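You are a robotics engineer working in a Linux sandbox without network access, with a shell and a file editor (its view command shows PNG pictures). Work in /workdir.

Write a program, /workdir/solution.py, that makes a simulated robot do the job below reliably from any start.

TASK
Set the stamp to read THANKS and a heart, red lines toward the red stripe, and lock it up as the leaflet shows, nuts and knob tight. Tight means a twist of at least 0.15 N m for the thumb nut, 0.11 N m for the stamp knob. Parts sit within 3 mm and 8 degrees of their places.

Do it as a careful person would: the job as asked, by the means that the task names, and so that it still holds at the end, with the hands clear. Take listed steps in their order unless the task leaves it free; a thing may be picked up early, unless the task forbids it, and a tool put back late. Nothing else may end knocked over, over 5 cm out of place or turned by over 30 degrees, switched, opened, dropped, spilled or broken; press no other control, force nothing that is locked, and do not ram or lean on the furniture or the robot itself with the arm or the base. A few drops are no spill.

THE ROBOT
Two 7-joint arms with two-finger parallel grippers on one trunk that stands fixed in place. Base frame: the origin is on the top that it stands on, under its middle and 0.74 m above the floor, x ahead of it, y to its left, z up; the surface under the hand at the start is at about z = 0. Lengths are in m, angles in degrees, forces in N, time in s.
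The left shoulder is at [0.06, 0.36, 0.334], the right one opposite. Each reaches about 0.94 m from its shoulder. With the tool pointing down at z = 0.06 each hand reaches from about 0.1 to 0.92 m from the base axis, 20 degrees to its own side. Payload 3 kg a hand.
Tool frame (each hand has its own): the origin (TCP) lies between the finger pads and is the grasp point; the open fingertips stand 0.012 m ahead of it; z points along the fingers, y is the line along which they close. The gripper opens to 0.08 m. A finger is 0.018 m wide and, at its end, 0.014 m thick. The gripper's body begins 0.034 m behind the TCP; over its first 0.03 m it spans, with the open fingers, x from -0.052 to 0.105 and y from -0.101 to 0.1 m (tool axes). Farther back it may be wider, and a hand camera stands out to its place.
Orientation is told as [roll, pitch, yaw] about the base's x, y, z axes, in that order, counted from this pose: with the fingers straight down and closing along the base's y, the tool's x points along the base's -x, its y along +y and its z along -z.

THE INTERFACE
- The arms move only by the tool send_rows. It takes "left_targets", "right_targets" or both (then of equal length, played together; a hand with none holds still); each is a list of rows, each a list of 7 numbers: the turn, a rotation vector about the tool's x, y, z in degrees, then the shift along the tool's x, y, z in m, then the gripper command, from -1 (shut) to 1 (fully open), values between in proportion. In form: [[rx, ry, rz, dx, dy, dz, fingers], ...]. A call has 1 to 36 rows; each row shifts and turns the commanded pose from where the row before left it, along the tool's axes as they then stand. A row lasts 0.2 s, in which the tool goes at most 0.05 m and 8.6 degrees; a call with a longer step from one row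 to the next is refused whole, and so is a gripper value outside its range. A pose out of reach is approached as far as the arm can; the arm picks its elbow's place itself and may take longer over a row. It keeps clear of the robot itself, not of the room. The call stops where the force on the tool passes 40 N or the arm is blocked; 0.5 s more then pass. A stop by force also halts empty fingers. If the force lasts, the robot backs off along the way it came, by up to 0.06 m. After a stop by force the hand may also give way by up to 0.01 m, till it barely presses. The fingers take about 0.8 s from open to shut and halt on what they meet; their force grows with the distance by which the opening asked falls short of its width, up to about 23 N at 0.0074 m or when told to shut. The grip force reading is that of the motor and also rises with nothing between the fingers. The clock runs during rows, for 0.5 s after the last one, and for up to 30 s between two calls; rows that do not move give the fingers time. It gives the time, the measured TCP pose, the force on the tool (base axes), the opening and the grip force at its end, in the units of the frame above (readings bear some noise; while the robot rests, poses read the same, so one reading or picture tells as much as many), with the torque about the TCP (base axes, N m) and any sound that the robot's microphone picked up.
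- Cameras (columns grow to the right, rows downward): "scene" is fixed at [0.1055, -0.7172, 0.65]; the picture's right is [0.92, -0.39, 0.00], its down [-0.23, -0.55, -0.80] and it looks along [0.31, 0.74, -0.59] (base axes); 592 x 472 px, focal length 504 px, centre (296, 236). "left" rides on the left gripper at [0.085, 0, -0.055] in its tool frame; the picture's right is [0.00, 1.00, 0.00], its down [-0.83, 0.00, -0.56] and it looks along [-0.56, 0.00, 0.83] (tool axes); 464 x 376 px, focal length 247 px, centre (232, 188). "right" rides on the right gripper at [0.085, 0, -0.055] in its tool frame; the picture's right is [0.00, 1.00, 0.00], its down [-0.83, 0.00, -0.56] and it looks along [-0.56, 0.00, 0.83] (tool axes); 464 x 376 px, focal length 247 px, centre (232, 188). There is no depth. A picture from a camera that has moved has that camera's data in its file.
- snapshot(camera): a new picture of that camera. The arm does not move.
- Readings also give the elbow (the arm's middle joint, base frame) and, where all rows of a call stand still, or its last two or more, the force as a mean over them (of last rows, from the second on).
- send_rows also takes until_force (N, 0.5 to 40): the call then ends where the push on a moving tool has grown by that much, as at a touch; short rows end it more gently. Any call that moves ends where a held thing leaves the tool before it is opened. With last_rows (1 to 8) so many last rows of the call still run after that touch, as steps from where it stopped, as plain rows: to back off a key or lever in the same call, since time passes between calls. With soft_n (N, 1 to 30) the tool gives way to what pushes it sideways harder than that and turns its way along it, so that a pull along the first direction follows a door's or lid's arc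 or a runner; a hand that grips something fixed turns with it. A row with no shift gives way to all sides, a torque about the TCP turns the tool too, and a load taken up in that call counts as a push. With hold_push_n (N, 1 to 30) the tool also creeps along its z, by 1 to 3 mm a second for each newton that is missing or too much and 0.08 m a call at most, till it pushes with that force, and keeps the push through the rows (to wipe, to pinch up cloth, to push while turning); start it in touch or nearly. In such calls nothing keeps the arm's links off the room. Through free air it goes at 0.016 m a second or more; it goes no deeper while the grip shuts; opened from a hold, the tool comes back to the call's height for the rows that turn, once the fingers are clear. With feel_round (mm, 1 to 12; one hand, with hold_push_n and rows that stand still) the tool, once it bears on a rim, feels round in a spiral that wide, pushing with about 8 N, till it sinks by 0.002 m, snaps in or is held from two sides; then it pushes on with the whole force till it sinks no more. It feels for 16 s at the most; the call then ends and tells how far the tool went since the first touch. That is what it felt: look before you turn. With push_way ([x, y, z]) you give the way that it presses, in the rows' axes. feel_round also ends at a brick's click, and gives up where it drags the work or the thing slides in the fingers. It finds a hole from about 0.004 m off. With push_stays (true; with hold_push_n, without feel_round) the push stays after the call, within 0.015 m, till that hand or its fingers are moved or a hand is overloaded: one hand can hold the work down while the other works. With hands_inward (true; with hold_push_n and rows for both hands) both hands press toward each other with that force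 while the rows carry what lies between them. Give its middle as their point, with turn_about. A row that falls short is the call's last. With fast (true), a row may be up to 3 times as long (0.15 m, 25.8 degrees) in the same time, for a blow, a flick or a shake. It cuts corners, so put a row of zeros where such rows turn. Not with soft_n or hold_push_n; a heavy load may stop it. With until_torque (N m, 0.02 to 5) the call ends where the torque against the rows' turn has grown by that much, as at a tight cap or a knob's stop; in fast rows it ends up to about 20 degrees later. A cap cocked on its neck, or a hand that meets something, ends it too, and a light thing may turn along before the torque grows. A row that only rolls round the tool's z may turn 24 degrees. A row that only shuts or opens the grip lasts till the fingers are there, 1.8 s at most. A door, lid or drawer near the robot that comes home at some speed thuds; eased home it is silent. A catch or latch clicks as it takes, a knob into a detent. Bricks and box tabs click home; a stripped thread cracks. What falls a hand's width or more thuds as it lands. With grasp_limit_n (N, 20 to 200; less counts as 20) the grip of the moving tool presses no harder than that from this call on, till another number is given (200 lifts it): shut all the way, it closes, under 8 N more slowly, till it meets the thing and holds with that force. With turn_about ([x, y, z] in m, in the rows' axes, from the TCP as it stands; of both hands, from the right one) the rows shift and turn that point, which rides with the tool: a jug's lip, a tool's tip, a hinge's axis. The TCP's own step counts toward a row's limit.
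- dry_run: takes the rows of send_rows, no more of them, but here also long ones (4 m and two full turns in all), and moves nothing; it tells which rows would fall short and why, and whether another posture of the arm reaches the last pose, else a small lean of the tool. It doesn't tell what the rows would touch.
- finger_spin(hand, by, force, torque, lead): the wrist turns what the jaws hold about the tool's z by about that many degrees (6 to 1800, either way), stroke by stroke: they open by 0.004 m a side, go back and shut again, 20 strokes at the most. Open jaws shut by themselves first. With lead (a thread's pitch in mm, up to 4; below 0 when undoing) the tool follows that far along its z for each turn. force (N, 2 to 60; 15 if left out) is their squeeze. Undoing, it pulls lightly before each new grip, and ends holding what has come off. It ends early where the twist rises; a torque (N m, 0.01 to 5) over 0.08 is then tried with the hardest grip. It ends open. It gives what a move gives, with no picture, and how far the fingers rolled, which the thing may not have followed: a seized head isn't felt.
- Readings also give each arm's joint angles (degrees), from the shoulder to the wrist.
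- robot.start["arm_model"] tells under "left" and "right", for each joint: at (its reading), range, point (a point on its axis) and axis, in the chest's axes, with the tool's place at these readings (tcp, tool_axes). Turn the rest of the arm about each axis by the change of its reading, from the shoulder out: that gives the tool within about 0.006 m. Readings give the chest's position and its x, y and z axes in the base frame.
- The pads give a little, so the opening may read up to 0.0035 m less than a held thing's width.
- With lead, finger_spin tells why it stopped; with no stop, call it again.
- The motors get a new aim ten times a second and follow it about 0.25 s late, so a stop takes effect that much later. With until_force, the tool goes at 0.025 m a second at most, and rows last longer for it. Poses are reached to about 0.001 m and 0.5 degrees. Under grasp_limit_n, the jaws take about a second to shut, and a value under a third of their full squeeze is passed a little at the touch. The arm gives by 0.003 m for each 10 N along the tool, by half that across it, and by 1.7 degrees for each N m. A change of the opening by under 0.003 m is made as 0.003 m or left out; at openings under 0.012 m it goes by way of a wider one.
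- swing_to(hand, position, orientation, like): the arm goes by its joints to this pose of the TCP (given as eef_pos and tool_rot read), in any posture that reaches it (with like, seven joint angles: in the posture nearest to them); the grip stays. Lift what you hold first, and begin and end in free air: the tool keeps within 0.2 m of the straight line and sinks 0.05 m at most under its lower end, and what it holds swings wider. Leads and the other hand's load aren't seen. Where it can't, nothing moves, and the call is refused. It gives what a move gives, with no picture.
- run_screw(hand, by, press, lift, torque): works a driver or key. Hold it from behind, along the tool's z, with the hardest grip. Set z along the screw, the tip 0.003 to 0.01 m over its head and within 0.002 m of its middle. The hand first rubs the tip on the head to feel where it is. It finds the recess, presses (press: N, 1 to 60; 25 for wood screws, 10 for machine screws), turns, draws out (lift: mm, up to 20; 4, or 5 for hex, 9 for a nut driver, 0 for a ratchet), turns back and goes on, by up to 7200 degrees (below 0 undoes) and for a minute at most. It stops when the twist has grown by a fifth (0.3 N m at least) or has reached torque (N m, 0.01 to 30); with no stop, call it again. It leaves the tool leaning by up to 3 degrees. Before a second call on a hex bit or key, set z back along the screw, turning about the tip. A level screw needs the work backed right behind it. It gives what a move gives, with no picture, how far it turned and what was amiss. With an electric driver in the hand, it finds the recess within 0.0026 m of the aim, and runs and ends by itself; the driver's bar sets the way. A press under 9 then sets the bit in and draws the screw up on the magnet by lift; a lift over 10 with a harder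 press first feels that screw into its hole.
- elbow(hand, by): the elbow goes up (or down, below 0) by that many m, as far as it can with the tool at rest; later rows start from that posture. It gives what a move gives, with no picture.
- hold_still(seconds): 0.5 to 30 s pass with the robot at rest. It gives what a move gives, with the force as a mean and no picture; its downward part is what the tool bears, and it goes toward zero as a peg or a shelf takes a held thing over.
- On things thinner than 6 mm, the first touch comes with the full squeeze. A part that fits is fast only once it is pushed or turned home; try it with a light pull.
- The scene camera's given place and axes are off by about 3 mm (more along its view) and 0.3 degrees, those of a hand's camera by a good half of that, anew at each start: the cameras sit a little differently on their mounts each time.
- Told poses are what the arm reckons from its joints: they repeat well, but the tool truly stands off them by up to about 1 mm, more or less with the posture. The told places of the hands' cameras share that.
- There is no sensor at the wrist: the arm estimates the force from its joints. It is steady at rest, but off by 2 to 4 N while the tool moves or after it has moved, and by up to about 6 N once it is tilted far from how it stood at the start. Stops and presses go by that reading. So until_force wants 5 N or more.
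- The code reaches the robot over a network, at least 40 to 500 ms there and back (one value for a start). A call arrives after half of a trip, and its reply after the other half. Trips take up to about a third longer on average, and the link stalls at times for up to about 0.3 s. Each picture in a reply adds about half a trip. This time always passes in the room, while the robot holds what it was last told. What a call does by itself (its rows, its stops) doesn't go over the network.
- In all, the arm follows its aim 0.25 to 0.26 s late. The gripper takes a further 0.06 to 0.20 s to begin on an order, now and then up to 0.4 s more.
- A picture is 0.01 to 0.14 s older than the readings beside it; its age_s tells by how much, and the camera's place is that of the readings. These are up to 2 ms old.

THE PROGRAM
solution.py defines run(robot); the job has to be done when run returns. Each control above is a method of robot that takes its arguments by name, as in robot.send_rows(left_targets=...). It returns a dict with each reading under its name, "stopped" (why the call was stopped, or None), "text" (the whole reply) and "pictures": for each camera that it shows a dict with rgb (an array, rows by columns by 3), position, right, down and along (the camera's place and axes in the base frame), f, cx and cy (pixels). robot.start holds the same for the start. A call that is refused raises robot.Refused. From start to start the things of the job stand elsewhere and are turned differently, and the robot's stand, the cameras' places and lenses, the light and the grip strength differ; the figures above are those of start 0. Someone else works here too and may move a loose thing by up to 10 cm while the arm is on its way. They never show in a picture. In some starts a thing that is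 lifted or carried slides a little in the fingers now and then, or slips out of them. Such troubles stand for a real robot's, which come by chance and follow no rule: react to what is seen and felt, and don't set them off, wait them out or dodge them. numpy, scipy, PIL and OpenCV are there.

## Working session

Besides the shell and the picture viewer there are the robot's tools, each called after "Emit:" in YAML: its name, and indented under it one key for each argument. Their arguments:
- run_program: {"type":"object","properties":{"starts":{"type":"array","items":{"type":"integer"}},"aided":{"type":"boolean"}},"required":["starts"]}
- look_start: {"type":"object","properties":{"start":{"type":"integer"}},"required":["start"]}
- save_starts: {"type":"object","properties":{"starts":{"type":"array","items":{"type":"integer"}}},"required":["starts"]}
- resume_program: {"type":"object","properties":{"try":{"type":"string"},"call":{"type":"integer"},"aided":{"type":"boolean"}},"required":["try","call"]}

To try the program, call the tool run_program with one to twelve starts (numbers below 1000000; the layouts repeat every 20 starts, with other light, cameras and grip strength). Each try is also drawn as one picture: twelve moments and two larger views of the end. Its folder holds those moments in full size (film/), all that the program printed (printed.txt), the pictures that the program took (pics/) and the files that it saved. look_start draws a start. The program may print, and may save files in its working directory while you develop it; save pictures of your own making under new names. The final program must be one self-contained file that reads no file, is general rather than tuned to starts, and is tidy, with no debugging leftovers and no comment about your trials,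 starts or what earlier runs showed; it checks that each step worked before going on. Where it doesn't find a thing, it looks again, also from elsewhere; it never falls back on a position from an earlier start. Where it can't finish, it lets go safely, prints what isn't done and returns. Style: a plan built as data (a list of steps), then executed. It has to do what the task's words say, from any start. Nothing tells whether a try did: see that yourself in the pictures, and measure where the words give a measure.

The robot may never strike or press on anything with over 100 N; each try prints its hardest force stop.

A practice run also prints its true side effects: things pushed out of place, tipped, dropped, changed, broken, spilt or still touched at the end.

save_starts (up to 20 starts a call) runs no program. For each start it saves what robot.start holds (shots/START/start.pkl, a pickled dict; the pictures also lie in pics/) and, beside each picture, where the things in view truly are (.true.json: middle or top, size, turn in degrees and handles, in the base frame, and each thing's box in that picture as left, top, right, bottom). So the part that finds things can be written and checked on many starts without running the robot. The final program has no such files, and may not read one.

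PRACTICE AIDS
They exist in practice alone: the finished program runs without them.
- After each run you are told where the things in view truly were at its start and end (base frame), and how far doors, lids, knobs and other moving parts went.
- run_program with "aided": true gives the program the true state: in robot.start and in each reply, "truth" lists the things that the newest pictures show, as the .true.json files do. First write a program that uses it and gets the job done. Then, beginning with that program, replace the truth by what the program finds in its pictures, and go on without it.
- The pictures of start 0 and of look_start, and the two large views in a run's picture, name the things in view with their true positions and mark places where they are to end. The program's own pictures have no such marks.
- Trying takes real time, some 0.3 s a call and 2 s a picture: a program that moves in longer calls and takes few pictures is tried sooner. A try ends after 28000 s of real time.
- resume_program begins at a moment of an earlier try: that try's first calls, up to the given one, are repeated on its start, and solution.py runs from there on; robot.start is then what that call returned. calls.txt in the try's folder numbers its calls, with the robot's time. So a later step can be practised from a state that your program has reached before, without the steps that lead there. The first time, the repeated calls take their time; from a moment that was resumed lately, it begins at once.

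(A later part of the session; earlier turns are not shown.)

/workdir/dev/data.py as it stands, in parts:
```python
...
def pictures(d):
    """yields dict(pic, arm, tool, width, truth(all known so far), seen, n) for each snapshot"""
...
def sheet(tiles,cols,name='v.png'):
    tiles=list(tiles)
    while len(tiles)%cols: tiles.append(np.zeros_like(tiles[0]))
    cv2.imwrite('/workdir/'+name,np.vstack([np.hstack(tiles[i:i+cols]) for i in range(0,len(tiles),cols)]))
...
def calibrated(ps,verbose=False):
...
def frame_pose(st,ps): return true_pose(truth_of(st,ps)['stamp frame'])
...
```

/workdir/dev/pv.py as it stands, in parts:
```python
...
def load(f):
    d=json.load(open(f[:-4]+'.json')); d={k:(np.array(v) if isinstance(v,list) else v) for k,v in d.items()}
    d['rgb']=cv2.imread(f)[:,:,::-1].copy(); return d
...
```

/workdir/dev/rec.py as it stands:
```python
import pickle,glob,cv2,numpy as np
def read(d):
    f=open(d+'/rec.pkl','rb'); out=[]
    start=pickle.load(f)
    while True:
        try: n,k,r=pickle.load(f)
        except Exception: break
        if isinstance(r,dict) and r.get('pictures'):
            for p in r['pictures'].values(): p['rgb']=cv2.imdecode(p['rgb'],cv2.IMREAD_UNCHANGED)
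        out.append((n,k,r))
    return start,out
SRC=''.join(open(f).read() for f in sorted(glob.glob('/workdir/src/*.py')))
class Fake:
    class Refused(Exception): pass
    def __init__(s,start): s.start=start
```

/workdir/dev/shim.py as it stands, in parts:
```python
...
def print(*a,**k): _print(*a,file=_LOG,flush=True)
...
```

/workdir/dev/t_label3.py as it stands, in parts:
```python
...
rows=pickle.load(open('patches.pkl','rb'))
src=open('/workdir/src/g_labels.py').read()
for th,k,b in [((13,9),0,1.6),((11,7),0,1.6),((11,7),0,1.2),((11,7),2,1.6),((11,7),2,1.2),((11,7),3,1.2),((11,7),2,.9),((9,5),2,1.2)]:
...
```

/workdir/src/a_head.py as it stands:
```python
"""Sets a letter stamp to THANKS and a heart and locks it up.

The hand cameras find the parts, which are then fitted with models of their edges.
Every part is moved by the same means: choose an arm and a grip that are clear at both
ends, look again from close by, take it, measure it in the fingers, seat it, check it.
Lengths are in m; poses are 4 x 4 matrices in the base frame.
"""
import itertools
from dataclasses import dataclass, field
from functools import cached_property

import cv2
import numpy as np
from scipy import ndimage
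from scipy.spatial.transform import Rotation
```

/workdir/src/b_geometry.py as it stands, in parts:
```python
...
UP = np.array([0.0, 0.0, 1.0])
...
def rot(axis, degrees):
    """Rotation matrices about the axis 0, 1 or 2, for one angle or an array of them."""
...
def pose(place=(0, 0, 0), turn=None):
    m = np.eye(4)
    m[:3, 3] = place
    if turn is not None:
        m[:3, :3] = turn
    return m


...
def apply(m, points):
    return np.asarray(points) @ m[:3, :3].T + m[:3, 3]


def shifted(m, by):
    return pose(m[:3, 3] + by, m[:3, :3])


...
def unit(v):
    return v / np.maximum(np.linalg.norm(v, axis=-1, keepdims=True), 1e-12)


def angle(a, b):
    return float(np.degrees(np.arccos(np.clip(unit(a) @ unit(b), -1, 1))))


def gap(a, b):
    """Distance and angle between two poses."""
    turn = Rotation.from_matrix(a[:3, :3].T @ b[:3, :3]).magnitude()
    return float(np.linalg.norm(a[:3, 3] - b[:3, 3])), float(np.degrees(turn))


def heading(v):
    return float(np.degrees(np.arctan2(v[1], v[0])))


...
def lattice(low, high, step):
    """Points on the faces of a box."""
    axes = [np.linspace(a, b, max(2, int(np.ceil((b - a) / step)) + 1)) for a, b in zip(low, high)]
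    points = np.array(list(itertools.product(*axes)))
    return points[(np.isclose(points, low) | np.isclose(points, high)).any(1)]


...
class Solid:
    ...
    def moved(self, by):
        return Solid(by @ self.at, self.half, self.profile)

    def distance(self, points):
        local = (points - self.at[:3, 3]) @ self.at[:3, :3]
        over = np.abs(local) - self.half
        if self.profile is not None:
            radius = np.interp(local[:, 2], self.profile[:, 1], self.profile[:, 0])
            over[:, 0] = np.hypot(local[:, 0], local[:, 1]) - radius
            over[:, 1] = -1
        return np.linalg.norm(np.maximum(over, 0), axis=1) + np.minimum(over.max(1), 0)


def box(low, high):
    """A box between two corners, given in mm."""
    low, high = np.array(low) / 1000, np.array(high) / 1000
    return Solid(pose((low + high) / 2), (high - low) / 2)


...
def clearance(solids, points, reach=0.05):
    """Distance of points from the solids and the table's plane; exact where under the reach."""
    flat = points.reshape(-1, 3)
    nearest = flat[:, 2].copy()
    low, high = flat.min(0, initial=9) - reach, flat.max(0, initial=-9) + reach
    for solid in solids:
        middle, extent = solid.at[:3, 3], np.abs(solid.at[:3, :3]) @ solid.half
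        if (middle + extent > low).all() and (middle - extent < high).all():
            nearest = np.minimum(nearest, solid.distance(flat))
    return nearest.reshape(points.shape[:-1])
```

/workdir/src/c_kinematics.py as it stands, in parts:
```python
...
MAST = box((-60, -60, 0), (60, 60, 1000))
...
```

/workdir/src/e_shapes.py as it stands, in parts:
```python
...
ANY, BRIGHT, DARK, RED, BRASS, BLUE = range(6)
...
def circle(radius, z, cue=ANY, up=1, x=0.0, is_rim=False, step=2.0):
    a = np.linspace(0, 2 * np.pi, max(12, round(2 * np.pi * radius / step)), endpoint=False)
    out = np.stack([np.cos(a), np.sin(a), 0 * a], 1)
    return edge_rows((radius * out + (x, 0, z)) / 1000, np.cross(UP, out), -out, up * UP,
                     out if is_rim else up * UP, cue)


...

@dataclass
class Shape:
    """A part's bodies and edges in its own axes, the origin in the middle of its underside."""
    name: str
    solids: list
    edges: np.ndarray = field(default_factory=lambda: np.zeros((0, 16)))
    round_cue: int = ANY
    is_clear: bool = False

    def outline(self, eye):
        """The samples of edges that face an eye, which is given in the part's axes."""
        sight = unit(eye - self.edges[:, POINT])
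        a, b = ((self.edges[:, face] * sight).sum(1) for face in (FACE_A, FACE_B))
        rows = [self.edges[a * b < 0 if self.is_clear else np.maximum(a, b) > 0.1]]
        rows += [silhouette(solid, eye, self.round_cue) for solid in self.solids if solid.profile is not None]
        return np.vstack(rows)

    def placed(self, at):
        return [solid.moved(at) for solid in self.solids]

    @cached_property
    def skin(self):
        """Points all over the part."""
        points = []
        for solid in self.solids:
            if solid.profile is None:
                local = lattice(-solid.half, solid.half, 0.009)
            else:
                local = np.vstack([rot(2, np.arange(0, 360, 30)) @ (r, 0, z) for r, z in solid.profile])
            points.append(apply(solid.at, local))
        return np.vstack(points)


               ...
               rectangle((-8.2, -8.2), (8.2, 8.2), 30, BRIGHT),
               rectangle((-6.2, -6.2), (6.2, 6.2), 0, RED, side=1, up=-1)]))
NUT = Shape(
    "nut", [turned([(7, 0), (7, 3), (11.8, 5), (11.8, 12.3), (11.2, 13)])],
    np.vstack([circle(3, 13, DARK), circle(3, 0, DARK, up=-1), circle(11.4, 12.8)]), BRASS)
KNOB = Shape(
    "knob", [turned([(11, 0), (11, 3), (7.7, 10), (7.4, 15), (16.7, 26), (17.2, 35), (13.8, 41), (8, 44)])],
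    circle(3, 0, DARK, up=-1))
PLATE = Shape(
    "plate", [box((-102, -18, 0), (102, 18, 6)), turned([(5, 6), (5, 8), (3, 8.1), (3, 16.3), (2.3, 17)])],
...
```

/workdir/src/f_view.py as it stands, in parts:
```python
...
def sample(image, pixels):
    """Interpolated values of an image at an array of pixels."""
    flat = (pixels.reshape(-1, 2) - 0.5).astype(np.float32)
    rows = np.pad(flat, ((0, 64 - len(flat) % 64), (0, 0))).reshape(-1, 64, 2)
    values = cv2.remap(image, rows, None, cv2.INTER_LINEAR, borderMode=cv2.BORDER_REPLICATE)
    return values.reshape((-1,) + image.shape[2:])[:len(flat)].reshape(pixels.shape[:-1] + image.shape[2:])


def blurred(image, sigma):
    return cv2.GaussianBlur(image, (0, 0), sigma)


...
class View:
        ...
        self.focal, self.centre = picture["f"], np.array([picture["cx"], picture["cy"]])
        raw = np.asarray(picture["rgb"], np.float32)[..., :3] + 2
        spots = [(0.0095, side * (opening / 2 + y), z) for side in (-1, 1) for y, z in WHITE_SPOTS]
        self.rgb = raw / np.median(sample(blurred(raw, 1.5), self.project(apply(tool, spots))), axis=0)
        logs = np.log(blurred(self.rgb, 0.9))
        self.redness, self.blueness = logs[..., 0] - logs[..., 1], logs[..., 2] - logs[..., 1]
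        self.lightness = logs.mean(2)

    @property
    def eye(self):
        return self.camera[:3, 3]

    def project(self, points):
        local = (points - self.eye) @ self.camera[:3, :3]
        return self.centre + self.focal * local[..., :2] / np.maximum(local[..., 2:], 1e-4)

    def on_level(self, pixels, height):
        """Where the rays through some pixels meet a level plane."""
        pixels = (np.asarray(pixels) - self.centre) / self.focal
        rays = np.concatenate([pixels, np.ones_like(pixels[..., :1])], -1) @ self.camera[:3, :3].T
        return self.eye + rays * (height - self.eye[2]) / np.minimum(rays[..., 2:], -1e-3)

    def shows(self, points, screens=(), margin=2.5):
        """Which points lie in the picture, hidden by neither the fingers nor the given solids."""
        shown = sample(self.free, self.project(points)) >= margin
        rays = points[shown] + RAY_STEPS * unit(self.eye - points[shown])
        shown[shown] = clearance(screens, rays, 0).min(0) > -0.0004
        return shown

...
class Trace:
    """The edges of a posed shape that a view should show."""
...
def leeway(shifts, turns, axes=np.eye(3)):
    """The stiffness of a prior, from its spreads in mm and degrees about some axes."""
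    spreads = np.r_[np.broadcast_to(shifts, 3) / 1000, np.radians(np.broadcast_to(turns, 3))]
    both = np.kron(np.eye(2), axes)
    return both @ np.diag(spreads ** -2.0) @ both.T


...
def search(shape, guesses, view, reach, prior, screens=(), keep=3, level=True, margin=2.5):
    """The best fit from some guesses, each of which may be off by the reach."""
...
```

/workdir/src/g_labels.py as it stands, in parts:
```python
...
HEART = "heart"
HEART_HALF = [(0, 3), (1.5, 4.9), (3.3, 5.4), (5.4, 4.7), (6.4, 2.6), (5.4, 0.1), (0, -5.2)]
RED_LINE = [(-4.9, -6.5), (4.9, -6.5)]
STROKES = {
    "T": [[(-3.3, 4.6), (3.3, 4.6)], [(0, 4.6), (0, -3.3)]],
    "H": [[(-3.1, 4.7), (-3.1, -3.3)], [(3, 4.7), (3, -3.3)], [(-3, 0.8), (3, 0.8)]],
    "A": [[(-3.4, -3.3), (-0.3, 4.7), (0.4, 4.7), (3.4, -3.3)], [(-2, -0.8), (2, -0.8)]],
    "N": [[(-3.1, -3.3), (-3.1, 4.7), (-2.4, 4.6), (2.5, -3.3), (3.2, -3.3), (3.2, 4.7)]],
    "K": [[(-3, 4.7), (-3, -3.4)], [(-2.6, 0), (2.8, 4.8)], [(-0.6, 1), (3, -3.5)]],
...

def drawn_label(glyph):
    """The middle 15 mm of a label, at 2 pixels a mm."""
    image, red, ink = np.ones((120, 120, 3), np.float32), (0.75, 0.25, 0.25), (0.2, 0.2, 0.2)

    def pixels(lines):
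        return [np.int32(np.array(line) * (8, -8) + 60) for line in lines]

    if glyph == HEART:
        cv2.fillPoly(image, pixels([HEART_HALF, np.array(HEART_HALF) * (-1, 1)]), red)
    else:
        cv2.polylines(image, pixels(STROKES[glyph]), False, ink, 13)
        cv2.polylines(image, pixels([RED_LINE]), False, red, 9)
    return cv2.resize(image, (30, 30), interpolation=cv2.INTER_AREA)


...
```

```bash
cd /workdir; python3 - <<'E'
p='/workdir/src/g_labels.py'; s=open(p).read()
a=s.index('def drawn_label')
s=s[:a]+'''def inks(rgb):
    """Lightness and redness, the two channels by which labels are compared."""
    return np.dstack([rgb[..., 1], 2 * blurred(rgb[..., 0] - rgb[..., 1], 1.5)]).astype(np.float32)


def drawn_label(glyph):
    """The middle 15 mm of a label, at 2 pixels a mm."""
    image, red, black = np.ones((120, 120, 3), np.float32), (0.7, 0.3, 0.3), (0.2, 0.2, 0.2)

    def pixels(lines):
        return [np.int32(np.array(line) * (8, -8) + 60) for line in lines]

    if glyph == HEART:
        cv2.fillPoly(image, pixels([HEART_HALF, np.array(HEART_HALF) * (-1, 1)]), red)
    else:
        cv2.polylines(image, pixels(STROKES[glyph]), False, black, 11)
        cv2.polylines(image, pixels([RED_LINE]), False, red, 7)
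    return inks(cv2.resize(image, (30, 30), interpolation=cv2.INTER_AREA))


LABELS = {glyph: drawn_label(glyph) for glyph in [*STROKES, HEART]}


def read_label(view, at, screens):
    """A block's glyph, its pose turned to suit, and the pixels a mm it was read with; or None."""
    steps = (np.arange(36) - 17.5) / 2000
    points = apply(at, np.stack([*np.meshgrid(steps, -steps), np.full((36, 36), 0.03)], -1))
    sight = view.eye - points[18, 18]
    facing = unit(sight) @ at[:3, 2]
    if facing < 0.4 or not view.shows(points[3::14, 3::14].reshape(-1, 3), screens).all():
        return None
    sharpness = view.focal / np.linalg.norm(sight) / 1000 * np.sqrt(facing)
    patch = sample(view.rgb, view.project(points))
    patch = inks(patch / np.percentile(patch.reshape(-1, 3), 85, axis=0))
    ranked = []
    for (glyph, label), quarters in itertools.product(LABELS.items(), range(4)):
        label = np.ascontiguousarray(np.rot90(blurred(label, 1 / sharpness), quarters))
        ranked.append((cv2.matchTemplate(patch, label, cv2.TM_CCOEFF_NORMED).max(), glyph, quarters))
    (likeness, glyph, quarters), runner_up = sorted(ranked, reverse=True)[:2]
    if likeness < max(0.72, runner_up[0] + 0.04):
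        return None
    return glyph, at @ pose(turn=rot(2, 90 * quarters)), sharpness
'''
open(p,'w').write(s)

p='/workdir/src/e_shapes.py'; s=open(p).read()
s=s.replace('''    is_clear: bool = False

''','''    is_clear: bool = False
    tilts: tuple = (0,)

''')
s=s.replace('''    @cached_property
    def skin(self):''','''    @cached_property
    def middle(self):
        return (self.skin.min(0) + self.skin.max(0)) / 2

    @cached_property
    def skin(self):''')
s=s.replace("local = lattice(-solid.half, solid.half, 0.009)","local = lattice(-solid.half, solid.half, 0.006)")
s=s.replace("0, RED, side=1, up=-1)]))","0, RED, side=1, up=-1)]), tilts=(0, 90, 180))")
s=s.replace("circle(11.4, 12.8)]), BRASS)","circle(11.4, 12.8)]), BRASS,\n    tilts=(0, 48, 90, 180))")
s=s.replace("    circle(3, 0, DARK, up=-1))\n","    circle(3, 0, DARK, up=-1), tilts=(0, 76, 180))\n")
s=s.replace('''@dataclass
class Shape:
    """A part's bodies and edges in its own axes, the origin in the middle of its underside."""''','''@dataclass(eq=False)
class Shape:
    """A part's bodies and edges, the origin amid its underside, and the tilts it can rest at."""''')
open(p,'w').write(s)
E
cat > dev/t_cand.py <<'E'
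from data import *
import sys
def blobs(view,level=.015):
    foot=view.eye[:2]; reach=1.35*(view.eye[2]-level)
    steps=np.arange(-reach,reach,.0015)
    grid=np.stack([*np.meshgrid(foot[0]+steps,foot[1]+steps)],-1); grid=np.dstack([grid,np.full(grid.shape[:2],level)])
    px=view.project(grid)
    logs=np.dstack([view.lightness,2*view.redness,2*view.blueness])
    im=sample(logs,px); ok=sample(view.free,px)>3
    ok&=np.linalg.norm(grid[...,:2]-foot,axis=2)<reach
    near=ndimage.distance_transform_edt(~ok,return_distances=False,return_indices=True)
    im=im[tuple(near)]
    u=np.clip(im*50+150,0,255).astype(np.uint8)
    d=np.linalg.norm(im-(cv2.medianBlur(u,45)-150.)/50,axis=2).astype(np.float32)*ok
    e=blurred(np.minimum(d,1.),3.5)
    pk=(e==ndimage.maximum_filter(e,13))&(e>.12)&ok
    return grid,im,e,pk,ok
d=sys.argv[1]
st,ps=pictures(d); calibrated(ps)
tiles=[]
for i in map(int,sys.argv[2].split(',')):
    v=ps[i]['view']; grid,im,e,pk,ok=blobs(v)
    rgb=np.clip(sample(v.rgb,v.project(grid))*200*ok[...,None],0,255).astype(np.uint8)[:,:,::-1].copy()
    E=cv2.cvtColor(np.clip(e*400,0,255).astype(np.uint8),cv2.COLOR_GRAY2BGR)
    for y,x in zip(*np.nonzero(pk)): cv2.circle(rgb,(int(x),int(y)),8,(0,0,255),1); cv2.putText(E,'%d'%(e[y,x]*100),(int(x)+6,int(y)),0,.35,(0,255,255))
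    tiles+= [cv2.resize(rgb,(460,460)),cv2.resize(E,(460,460))]
sheet(tiles,4)
E
cd dev; python3 t_cand.py ../runs/016_start29 0,4,5,7,9,10
```

```text
(no output)
```

View /workdir/v.png

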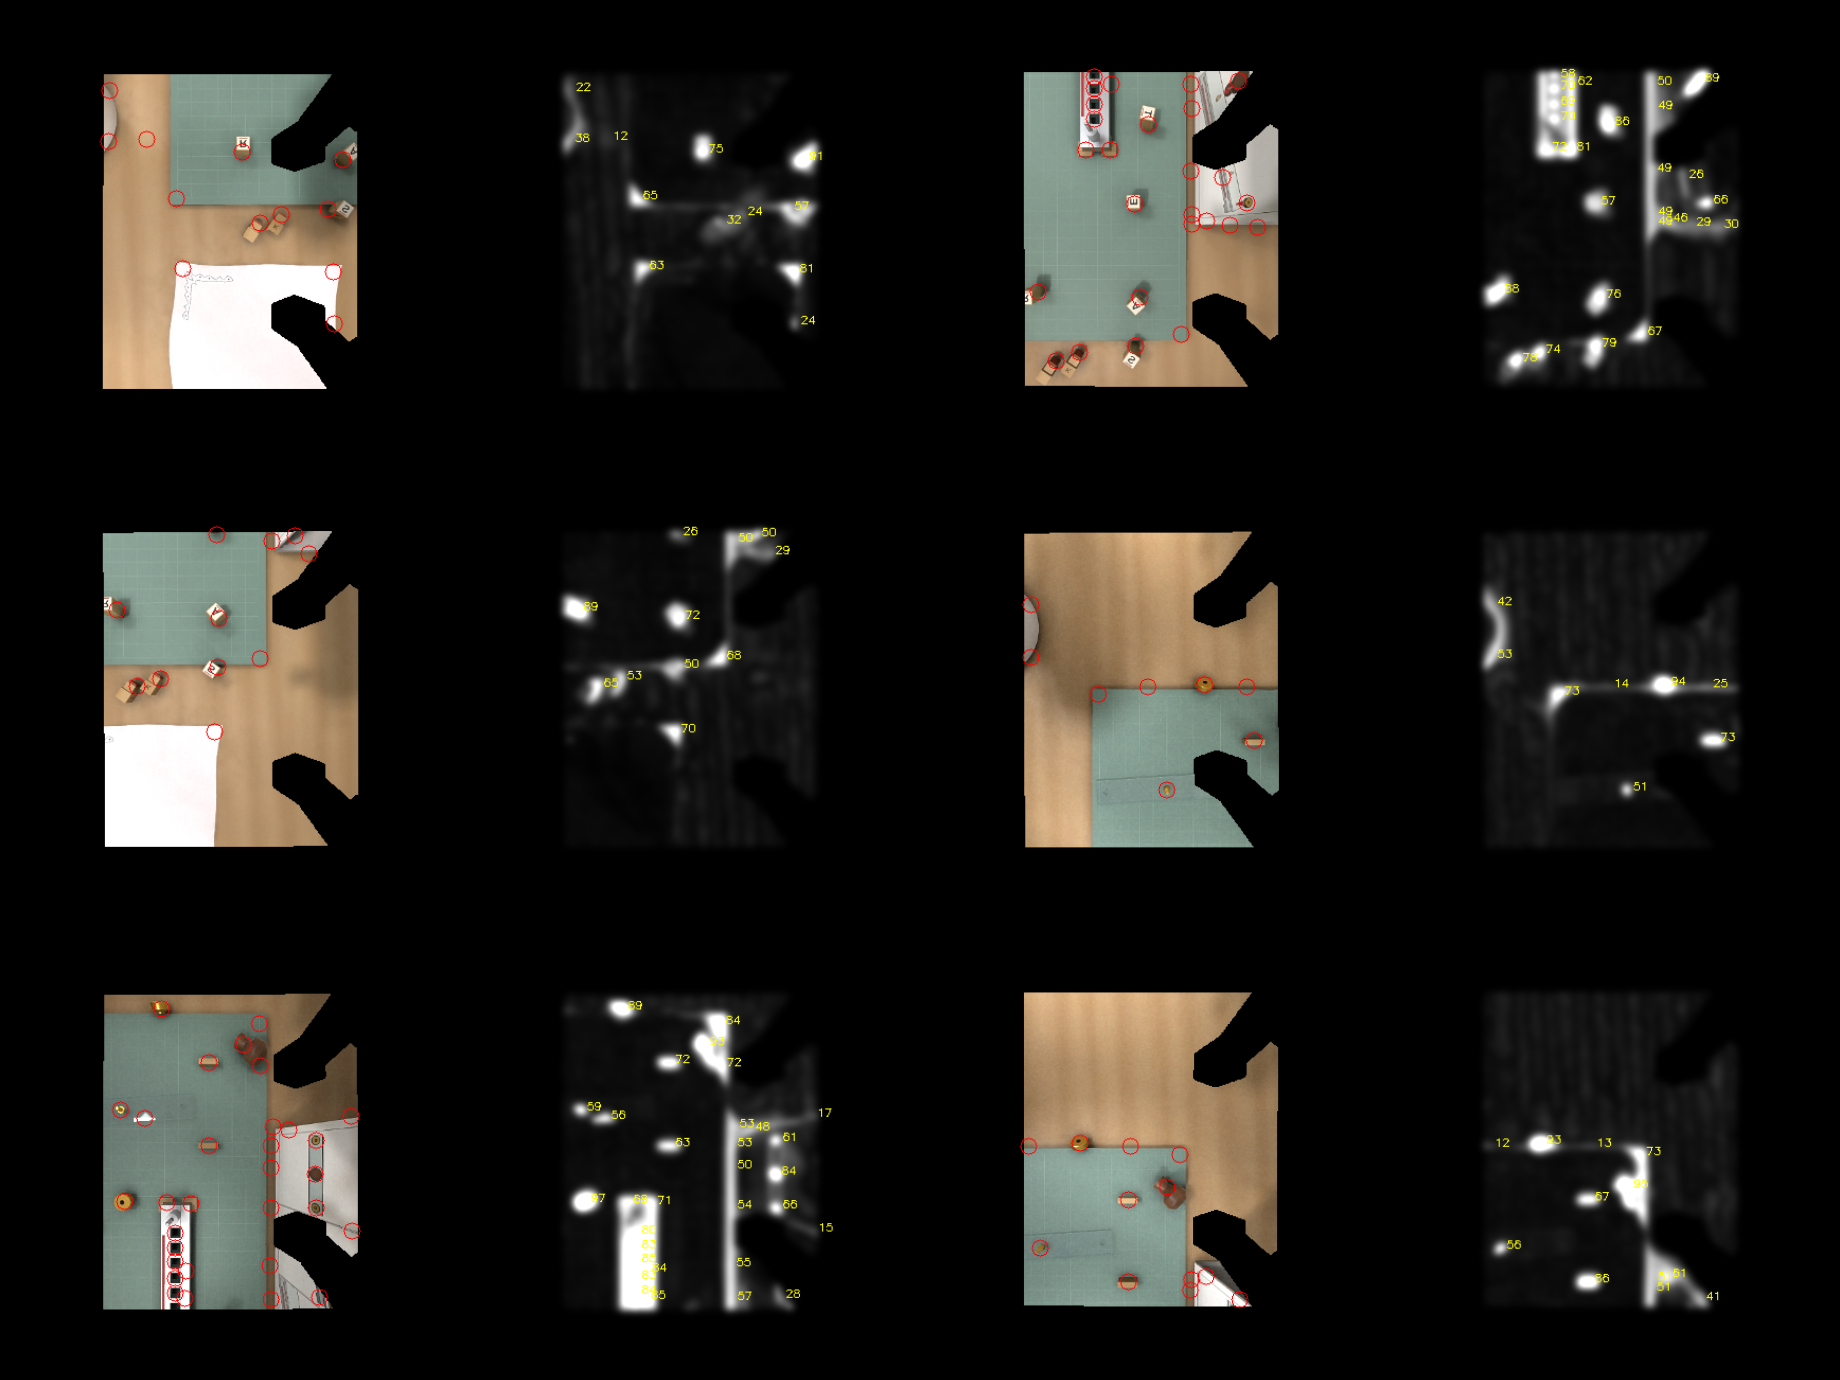

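```bash
cd /workdir; sed -i 's/^from scipy.spatial.transform import Rotation/from scipy.spatial import ConvexHull\nfrom scipy.spatial.transform import Rotation/' src/a_head.py
python3 - <<'E'
p='/workdir/src/b_geometry.py'; s=open(p).read()
s=s.replace('''def gap(a, b):''','''def turn_onto(a, b):
    """The least rotation that takes one direction onto another."""
    return Rotation.from_rotvec(unit(np.cross(a, b)) * np.radians(angle(a, b))).as_matrix()


def tilt(m):
    return angle(m[:3, 2], UP)


def gap(a, b):''')
s=s.replace('''    def distance(self, points):''','''    @property
    def extent(self):
        return np.abs(self.at[:3, :3]) @ self.half

    @property
    def corners(self):
        return apply(self.at, self.half * list(itertools.product((-1, 1), repeat=3)))

    def distance(self, points):''')
s=s.replace("middle, extent = solid.at[:3, 3], np.abs(solid.at[:3, :3]) @ solid.half","middle, extent = solid.at[:3, 3], solid.extent")
s=s.rstrip('\n')+'''


def floor(solids, points, grow=0.0):
    """The height of the solids' tops under some points, with their outlines grown a little."""
    heights = np.zeros(len(points))
    low, high = points.min(0)[:2] - 0.01, points.max(0)[:2] + 0.01
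    for solid in solids:
        middle, extent = solid.at[:3, 3], solid.extent
        if ((middle + extent)[:2] > low).all() and ((middle - extent)[:2] < high).all():
            under = solid.distance(points * (1, 1, 0) + middle * UP) < grow
            heights[under] = np.maximum(heights[under], middle[2] + extent[2])
    return heights

'''
open(p,'w').write(s)
E
cat > src/h_bench.py <<'E'


# ---------------------------------------------------------------- what lies where

BOARD_TOP = 0.006
# The fixtures in the frame's axes: x runs the way the stamp reads, y away from the stripe.
BOARD = box((-380, -190, -6), (380, 130, 0))
RESTS = [box((x - 4, 31, 0), (x + 4, 60, 10)) for x in (185, 305)]
BRACKETS = [box((x - 10, -27, 0), (x + 10, 27, 12)) for x in (-99, 99)]
LEAFLET = box((-220, -4, 0), (220, 30, 300)).moved(pose((0, 0.143, -0.006), rot(0, -27)))
WALL = box((-900, 340, -6), (900, 400, 900))
UNSEEN_ROOM = [MAST, box((120, -900, 0), (900, 900, 90)), box((480, -900, 0), (900, 900, 290)),
               box((680, -900, 0), (900, 900, 900))]


@dataclass(eq=False)
class Thing:
    shape: Shape
    at: np.ndarray
    views: list = field(default_factory=list)
    glyph: str = None
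    sharpness: float = 0.0
    seated: bool = False

    @property
    def middle(self):
        return apply(self.at, self.shape.middle)

    @property
    def solids(self):
        return self.shape.placed(self.at)


class Plan:
    """A view redrawn as a plan of the surface under the camera."""

    def __init__(self, view, level, step):
        reach = 1.35 * (view.eye[2] - level)
        steps = np.arange(-reach, reach, step)
        offsets = np.dstack([*np.meshgrid(steps, steps), np.zeros((len(steps),) * 2)])
        self.view, self.level, self.step = view, level, step
        self.points = offsets + (*view.eye[:2], level)
        self.pixels = view.project(self.points)
        self.shown = (self.of(view.free) > 3) & (np.linalg.norm(offsets, axis=2) < reach)

    def of(self, image):
        return sample(image, self.pixels)

    def covered(self, solids):
        """The cells that some solids hide, with a rim of 3 mm."""
        mask, eye = np.zeros(self.shown.shape, np.uint8), self.view.eye
        for solid in solids:
            rays = solid.corners - eye
            cells = (eye + rays * (self.level - eye[2]) / np.minimum(rays[:, 2:], -0.02) - self.points[0, 0]) / self.step
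            cv2.fillConvexPoly(mask, cv2.convexHull(np.int32(cells[:, :2].round())), 1)
        return ndimage.binary_dilation(mask, iterations=round(0.003 / self.step))


def looks_like(shape, at, view):
    """Whether the colours inside a fitted outline are those of the part."""
    middle = PLATE.solids[1].at[:3, 3] if shape is PLATE else shape.middle
    points = apply(at, middle + (shape.skin - middle) * ((0.025, 0.14, 0.2) if shape is PLATE else 0.6))
    points = points[view.shows(points)]
    if not len(points):
        return np.zeros(3)
    return np.array([np.median(sample(image, view.project(points))) for image in (view.redness, view.blueness, view.lightness)])


class Bench:
    """The frame, the fixtures round it and the loose things, as last seen."""

    def __init__(self):
        self.frame = None
        self.things = []

    def fixed(self, solids):
        return [solid.moved(self.frame) for solid in solids]

    def low_solids(self, without=None):
        loose = [solid for thing in self.things if thing is not without for solid in thing.solids]
        return self.fixed([BOARD, *RESTS, *BRACKETS, *FRAME.solids]) + loose

    def solids(self, without=None):
        if self.frame is None:
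            return UNSEEN_ROOM
        return [MAST] + self.fixed([LEAFLET, WALL]) + self.low_solids(without)

    def screens(self, without=None):
        """The solids that can hide something."""
        loose = [solid for thing in self.things if thing is not without
                 for solid in thing.solids[thing.shape.is_clear:]]
        return self.fixed([BOARD, *RESTS, *BRACKETS, *FRAME.solids]) + loose

    # -- the frame

    def find_frame(self, view):
        """Looks for the red stripe, and for the frame along it."""
        plan = Plan(view, BOARD_TOP + 0.014, 0.001)
        patches, count = ndimage.label((plan.of(view.redness) > 0.55) & plan.shown)
        for index in range(1, count + 1):
            points = plan.points[patches == index]
            middle = points.mean(0)
            along = np.linalg.svd(points - middle, full_matrices=False)[2][0]
            if not 0.11 < np.ptp(points @ along) < 0.13:
                continue
            guesses = [pose(middle, rot(2, heading(along) + turn)) @ pose((0, 0.0165, -0.014)) for turn in (0, 180)]
            at, support = search(FRAME, guesses, view, 0.003, leeway((3, 3, 0.1), (0.01, 0.01, 2)))
            if support > 0.6:
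                self.frame = at
                return

    # -- resting poses

    def settled(self, shape, at, eye, without=None):
        """A pose eased into a natural rest, and along the line of sight to a likely height."""
        up = at[2, :3]
        lean = min(shape.tilts, key=lambda degrees: abs(degrees - tilt(at)))
        bearing = 90 * round(heading(up) / 90) if shape is BLOCK else heading(up)
        ease = pose(shape.middle, turn_onto(rot(2, bearing) @ rot(1, lean) @ UP, up)) @ pose(-shape.middle)
        if np.linalg.norm(apply(ease, shape.skin) - shape.skin, axis=1).max() < 0.0018:
            at = at @ ease
        skin = apply(at, shape.skin)
        least = (floor(self.fixed([BOARD]), skin, -0.0025) - skin[:, 2]).max()
        most = (floor(self.low_solids(without), skin, 0.0025) - skin[:, 2]).max()
        sight = eye - apply(at, shape.middle)
        return shifted(at, sight * np.clip(0, least, most) / max(sight[2], 0.5 * np.linalg.norm(sight)))

    def rests_of_plate(self, spot, eye):
        """Poses of the plate with its stud seen at a spot, borne by whatever is under it."""
        underside, solids = PLATE.skin[PLATE.skin[:, 2] < 0.001], self.low_solids()
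        for yaw in range(0, 180, 3):
            flat = pose(spot * (1, 1, 0), rot(2, yaw))
            heights = floor(solids, apply(flat, underside))
            faces = ConvexHull(np.vstack([underside + heights[:, None] * UP, -UP])).equations
            face = min(faces[faces[:, 2] > 0.1], key=lambda face: -face[3] / face[2])
            at = flat @ pose(-face[3] / face[2] * UP, turn_onto(UP, face[:3]))
            stud = apply(at, 0.01 * UP)
            yield shifted(at, eye + (spot - eye) * (stud[2] - eye[2]) / (spot[2] - eye[2]) - stud)

    def rests(self, shape, spot, eye):
        """Poses in which a part may rest, seen at a spot."""
        if shape is PLATE:
            return list(self.rests_of_plate(spot, eye))
        poses = []
        for level in {*floor(self.low_solids(), spot + lattice((-0.01, -0.01, 0), (0.01, 0.01, 0), 0.02)).round(3)}:
            for lean in shape.tilts:
                yaws = range(0, 360, 15) if lean % 180 else range(0, 90, 15) if shape is BLOCK else [0]
                height = level - ((shape.skin - shape.middle) @ rot(1, lean)[2]).min()
                middle = eye + (spot - eye) * (height - eye[2]) / (spot[2] - eye[2])
                poses += [pose(middle, rot(2, yaw) @ rot(1, lean)) @ pose(-shape.middle) for yaw in yaws]
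        return poses

    # -- finding and following things

    def spots(self, view):
        """Places that stand out from their surroundings and that nothing known explains."""
        plan = Plan(view, 0.015, 0.0015)
        nearest = ndimage.distance_transform_edt(~plan.shown, return_distances=False, return_indices=True)
        colours = plan.of(np.dstack([view.lightness, 2 * view.redness, 2 * view.blueness]))[tuple(nearest)]
        usual = (cv2.medianBlur(np.uint8(np.clip(50 * colours + 150, 0, 255)), 45) - 150.0) / 50
        known = self.fixed([LEAFLET, *RESTS, *BRACKETS])
        known += [solid for thing in self.things for solid in thing.solids[thing.shape.is_clear:]]
        open_ = plan.shown & ~plan.covered(known) & ~(plan.covered(self.fixed(FRAME.solids)) & (colours[..., 2] > -0.36))
        oddness = blurred(np.minimum(np.linalg.norm(colours - usual, axis=2), 1) * open_, 3.5)
        peaks = (oddness == ndimage.maximum_filter(oddness, 13)) & (oddness > 0.15)
        peaks &= oddness - ndimage.percentile_filter(oddness, 80, footprint=RING) > 0.03
        return plan.points[peaks][np.argsort(-oddness[peaks])]

RING = np.abs(np.hypot(*np.mgrid[-14:15, -14:15]) - 13) < 0.5
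E
cat > dev/t_det.py <<'E'
from data import *
import sys,time,pickle
SH={'block':BLOCK,'nut':NUT,'knob':KNOB,'plate':PLATE}
out=[]
for s in sys.argv[2:]:
    st,ps=pictures(f'/workdir/runs/016_start{s}'); calibrated(ps); F=frame_pose(st,ps)
    b=Bench()
    for P in ps[:12]:
        b.frame=None; b.find_frame(P['view'])
        if b.frame is not None: print(s,P['n'],'frame',((b.frame-F)[:3,3]*1000).round(1),round(gap(b.frame,F)[1],2))
    b.frame=F
    for P in ps[:12]+ps[12::3]:
        v=P['view']; t0=time.time(); sp=b.spots(v); t1=time.time()
        for p in sp:
            for n,sh in SH.items():
                t=time.time()
                at,su=search(sh,b.rests(sh,p,v.eye),v,.004 if sh is PLATE else .016,leeway((5,5,1),(3,3,8)),b.screens())
                at=b.settled(sh,at,v.eye)
                at,su=fit(sh,at,[v],leeway((3,3,.5),(2,2,5)),b.screens(),(2,1.2))
                tr=Trace(v,sh,at,b.screens()); mid=apply(at,sh.middle)
                near=[(np.linalg.norm(mid-t_['centre']),t_['name'],t_['tilt']) for t_ in P['seen'] if not any(w in t_['name'] for w in('board','frame','leaf','napk'))]
                near=min(near,default=(1,'',0))
                out.append(dict(s=s,n=P['n'],shape=n,at=at,su=su,vis=tr.weights.sum()/max(tr.expected,1),col=looks_like(sh,at,v),near=near,dist=np.linalg.norm(mid-v.eye),tilt=tilt(at),t=time.time()-t,spot=p,read=read_label(v,at,[]) is not None if sh is BLOCK else None))
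        print(len(sp),end=' ')
    print('spots t',round(t1-t0,2))
pickle.dump(out,open(sys.argv[1],'wb'))
E
cd dev; (time OMP_NUM_THREADS=1 python3 t_det.py d1.pkl 29 20 34) > l1 2>&1 & OMP_NUM_THREADS=1 python3 t_det.py d2.pkl 25 28 37 > l2 2>&1; wait; cat l1 l2
```

```text
29 10 frame [ 0.9 -0.7 -0. ] 0.14
29 12 frame [ 0.6 -0.9  0. ] 0.15
11 12 10 22 14 11 4 6 7 13 6 4 10 3 4 3 8 spots t 0.05
20 10 frame [ 0.6 -0.1 -0. ] 0.09
20 12 frame [ 0.4  0.5 -0. ] 0.04
20 25 frame [0.2 0.8 0. ] 0.2
15 13 14 20 15 8 7 11 6 18 9 7 8 3 5 3 spots t 0.03
34 10 frame [-0.9 -0.7 -0. ] 0.1
34 12 frame [ 0.7  0.4 -0. ] 0.08
14 11 10 17 16 9 6 12 9 17 9 5 8 3 4 6 spots t 0.03

real	5m14.102s
user	5m11.392s
sys	0m0.561s
25 10 frame [ 1.3 -1.3  0. ] 0.06
25 25 frame [0.6 1.2 0. ] 0.07
19 12 14 16 9 9 9 12 7 17 8 7 7 7 4 4 spots t 0.03
28 10 frame [ 0.2 -0.5 -0. ] 0.05
15 14 14 17 10 8 6 10 8 16 8 5 5 2 4 8 spots t 0.05
37 26 frame [ 1.1 -0.7 -0. ] 0.14
13 13 19 10 17 7 10 16 9 14 17 7 5 3 4 4 spots t 0.03
```

```bash
cd /workdir/dev; cat > t_det2.py <<'E'
import pickle,numpy as np
np.set_printoptions(precision=2,suppress=True,linewidth=200)
R=pickle.load(open('d1.pkl','rb'))+pickle.load(open('d2.pkl','rb'))
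for n in('block','nut','knob','plate'):
    A=[r for r in R if r['shape']==n]
    print(n,'t',np.mean([r['t'] for r in A]).round(2))
    def true(r): return n in r['near'][1] and r['near'][0]<.006 and abs(r['tilt']-r['near'][2])<20
    T=[r for r in A if true(r)]; Fa=[r for r in A if not true(r)]
    for nm,G in (('upright',[r for r in T if r['tilt']<30 and r['vis']>.6]),('tilted',[r for r in T if r['tilt']>=30 and r['vis']>.6])):
        if G: print(' true',nm,len(G),'su',np.percentile([r['su'] for r in G],(0,5,25,50)),'col',[np.percentile([r['col'][i] for r in G],(0,5,50,95,100)) for i in range(3)])
    Fa.sort(key=lambda r:-r['su']*(r['vis']>.6)*(r['near'][0]>.03 or n not in r['near'][1]))
    for r in Fa[:7]: print('  false',r['s'],r['n'],'su%.2f vis%.2f d%.2f tilt%.0f'%(r['su'],r['vis'],r['dist'],r['tilt']),r['col'],r['near'][1],round(r['near'][0]*1000),r['at'][:3,3])
    Fa.sort(key=lambda r:-r['su']*(r['vis']>.6)*(r['near'][0]<.03 and n in r['near'][1]))
    for r in Fa[:6]: print('  misfit',r['s'],r['n'],'su%.2f vis%.2f d%.2f tilt%.0f/%.0f'%(r['su'],r['vis'],r['dist'],r['tilt'],r['near'][2]),r['col'],r['near'][1],round(r['near'][0]*1000))
E
python3 t_det2.py
```

```text
block t 0.13
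 true upright 164 su [0.37 0.76 0.8  0.82] col [array([0.02, 0.05, 0.15, 0.22, 0.25]), array([-0.47, -0.44, -0.3 , -0.08, -0.01]), array([-1.17, -0.99, -0.48,  0.11,  0.28])]
 true tilted 14 su [0.52 0.55 0.62 0.67] col [array([0.21, 0.21, 0.22, 0.26, 0.26]), array([-0.44, -0.43, -0.34, -0.29, -0.29]), array([-0.85, -0.81, -0.31, -0.18, -0.12])]
  false 28 27 su0.56 vis0.93 d0.26 tilt1 [ 0.21 -0.77  0.09] thumb nut 10 [ 0.4  -0.21  0.01]
  false 37 28 su0.56 vis0.93 d0.29 tilt0 [ 0.05 -0.55 -0.32] thumb nut 17 [ 0.31 -0.12  0.01]
  false 29 24 su0.56 vis0.88 d0.25 tilt1 [ 0.27 -0.88 -0.54] thumb nut 9 [0.33 0.   0.01]
  false 28 25 su0.55 vis0.93 d0.24 tilt0 [ 0.26 -0.83 -0.66] thumb nut 10 [ 0.49 -0.12  0.01]
  false 34 23 su0.55 vis0.88 d0.24 tilt0 [ 0.27 -0.91 -0.81] thumb nut 9 [ 0.34 -0.12  0.01]
  false 25 27 su0.54 vis0.89 d0.26 tilt1 [ 0.22 -0.79 -0.14] thumb nut 10 [ 0.39 -0.28  0.01]
  false 34 21 su0.54 vis0.88 d0.25 tilt1 [ 0.27 -0.95 -0.76] thumb nut 15 [ 0.33 -0.33  0.01]
  misfit 29 15 su0.73 vis0.94 d0.29 tilt1/0 [ 0.18 -0.38 -0.82] letter s block 7
  misfit 20 10 su0.66 vis0.73 d0.34 tilt90/0 [ 0.01 -0.1  -0.74] letter n block 18
  misfit 34 16 su0.54 vis0.93 d0.25 tilt1/90 [ 0.23 -0.36 -0.39] heart block 11
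  misfit 34 16 su0.30 vis0.82 d0.26 tilt90/90 [ 0.23 -0.34 -0.43] heart block 14
  misfit 25 35 su0.27 vis0.85 d0.16 tilt90/0 [ 0.07 -0.03  0.07] letter h block 15
  misfit 28 10 su0.23 vis1.00 d0.27 tilt90/0 [-0.15 -0.09 -0.32] letter h block 29
nut t 0.2
 true upright 49 su [0.9  0.92 0.93 0.94] col [array([0.01, 0.15, 0.25, 0.27, 0.28]), array([-0.95, -0.93, -0.84, -0.69, -0.54]), array([-0.82, -0.81, -0.46,  0.22,  0.4 ])]
 true tilted 10 su [0.77 0.79 0.84 0.85] col [array([0.26, 0.26, 0.27, 0.33, 0.35]), array([-1.1 , -1.09, -0.98, -0.91, -0.91]), array([-1.06, -0.99, -0.78, -0.3 , -0.12])]
  false 28 8 su0.67 vis0.76 d0.32 tilt90 [ 0.19 -0.4  -0.92] letter t block 4 [0.48 0.21 0.02]
  false 37 10 su0.67 vis0.63 d0.28 tilt90 [ 0.2  -0.38 -0.67] letter e block 4 [0.42 0.19 0.02]
  false 37 47 su0.66 vis1.00 d0.15 tilt48 [ 0.15 -0.33 -0.59] letter h block 6 [ 0.25 -0.04  0.01]
  false 34 38 su0.65 vis1.00 d0.15 tilt48 [ 0.22 -0.4  -0.52] letter e block 6 [0.45 0.24 0.01]
  false 34 10 su0.63 vis1.00 d0.31 tilt48 [ 0.19 -0.47 -0.92] letter e block 6 [0.45 0.24 0.01]
  false 34 16 su0.63 vis0.65 d0.32 tilt48 [ 0.21 -0.44 -1.07] letter a block 6 [0.31 0.4  0.01]
  false 20 8 su0.63 vis0.65 d0.32 tilt89 [ 0.22 -0.44 -0.91] letter e block 4 [0.46 0.18 0.02]
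  misfit 28 8 su0.67 vis0.76 d0.32 tilt90/0 [ 0.19 -0.4  -0.92] letter t block 4
  misfit 37 10 su0.67 vis0.63 d0.28 tilt90/0 [ 0.2  -0.38 -0.67] letter e block 4
  misfit 37 47 su0.66 vis1.00 d0.15 tilt48/0 [ 0.15 -0.33 -0.59] letter h block 6
  misfit 34 38 su0.65 vis1.00 d0.15 tilt48/0 [ 0.22 -0.4  -0.52] letter e block 6
  misfit 34 10 su0.63 vis1.00 d0.31 tilt48/0 [ 0.19 -0.47 -0.92] letter e block 6
  misfit 34 16 su0.63 vis0.65 d0.32 tilt48/0 [ 0.21 -0.44 -1.07] letter a block 6
knob t 0.15
 true tilted 32 su [0.7  0.74 0.81 0.84] col [array([0.29, 0.29, 0.34, 0.37, 0.38]), array([-0.35, -0.35, -0.29, -0.23, -0.23]), array([-1.41, -1.38, -1.12, -0.87, -0.87])]
  false 28 25 su0.70 vis1.00 d0.23 tilt180 [ 0.26 -0.82 -0.71] thumb nut 17 [ 0.49 -0.12  0.05]
  false 37 26 su0.69 vis1.00 d0.24 tilt179 [ 0.24 -0.81 -0.51] thumb nut 17 [ 0.3  -0.12  0.05]
  false 20 23 su0.65 vis1.00 d0.24 tilt180 [ 0.24 -0.81 -0.77] thumb nut 16 [ 0.35 -0.09  0.05]
  false 37 24 su0.64 vis1.00 d0.23 tilt180 [ 0.25 -0.87 -0.63] thumb nut 16 [ 0.34 -0.28  0.05]
  false 20 27 su0.64 vis1.00 d0.23 tilt179 [ 0.24 -0.83 -0.67] thumb nut 15 [ 0.5  -0.27  0.05]
  false 34 23 su0.63 vis0.95 d0.24 tilt180 [ 0.26 -0.89 -0.82] thumb nut 17 [ 0.34 -0.11  0.05]
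  false 25 21 su0.62 vis0.90 d0.24 tilt180 [ 0.25 -0.89 -0.58] thumb nut 17 [ 0.37 -0.28  0.05]
  misfit 29 26 su0.58 vis0.87 d0.27 tilt77/76 [ 0.29 -0.29 -1.16] stamp knob 18
  misfit 29 60 su0.57 vis0.69 d0.15 tilt0/76 [ 0.37 -0.35 -1.15] stamp knob 16
  misfit 34 19 su0.46 vis0.73 d0.31 tilt76/76 [ 0.37 -0.37 -1.53] stamp knob 11
  misfit 34 29 su0.43 vis0.90 d0.29 tilt0/76 [ 0.33 -0.31 -1.39] stamp knob 23
  misfit 20 29 su0.43 vis0.90 d0.29 tilt0/76 [ 0.27 -0.24 -1.38] stamp knob 23
  misfit 34 29 su0.36 vis0.88 d0.29 tilt179/76 [ 0.36 -0.32 -1.33] stamp knob 16
plate t 0.16
 true upright 25 su [0.71 0.75 0.8  0.86] col [array([0.19, 0.22, 0.24, 0.27, 0.28]), array([-1.03, -0.95, -0.8 , -0.76, -0.75]), array([-1.01, -0.81, -0.55, -0.23, -0.17])]
  false 28 27 su0.62 vis0.67 d0.30 tilt5 [ 0.   -0.1  -0.29] locking plate 88 [ 0.32 -0.28  0.01]
  false 37 24 su0.55 vis0.76 d0.28 tilt4 [-0.14 -0.06 -0.44] locking plate 90 [ 0.44 -0.28  0.01]
  false 28 25 su0.53 vis0.67 d0.36 tilt14 [ 0.02 -0.11 -0.61] locking plate 86 [ 0.32 -0.28  0.  ]
  false 20 21 su0.52 vis0.92 d0.26 tilt0 [-0.13 -0.02 -0.25] locking plate 80 [ 0.39 -0.29  0.01]
  false 28 21 su0.47 vis0.99 d0.24 tilt17 [ 0.22 -0.29 -0.34] locking plate 105 [ 0.3  -0.28  0.01]
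  false 34 10 su0.45 vis0.98 d0.26 tilt1 [ 0.19 -0.43 -0.79] letter n block 8 [0.23 0.02 0.01]
  false 20 8 su0.45 vis1.00 d0.25 tilt2 [ 0.06 -0.09  0.23] letter n block 8 [0.32 0.37 0.01]
  misfit 28 27 su0.62 vis0.67 d0.30 tilt5/13 [ 0.   -0.1  -0.29] locking plate 88
  misfit 37 24 su0.55 vis0.76 d0.28 tilt4/8 [-0.14 -0.06 -0.44] locking plate 90
  misfit 28 25 su0.53 vis0.67 d0.36 tilt14/13 [ 0.02 -0.11 -0.61] locking plate 86
  misfit 20 21 su0.52 vis0.92 d0.26 tilt0/4 [-0.13 -0.02 -0.25] locking plate 80
  misfit 28 21 su0.47 vis0.99 d0.24 tilt17/13 [ 0.22 -0.29 -0.34] locking plate 105
  misfit 34 10 su0.45 vis0.98 d0.26 tilt1/0 [ 0.19 -0.43 -0.79] letter n block 8
```

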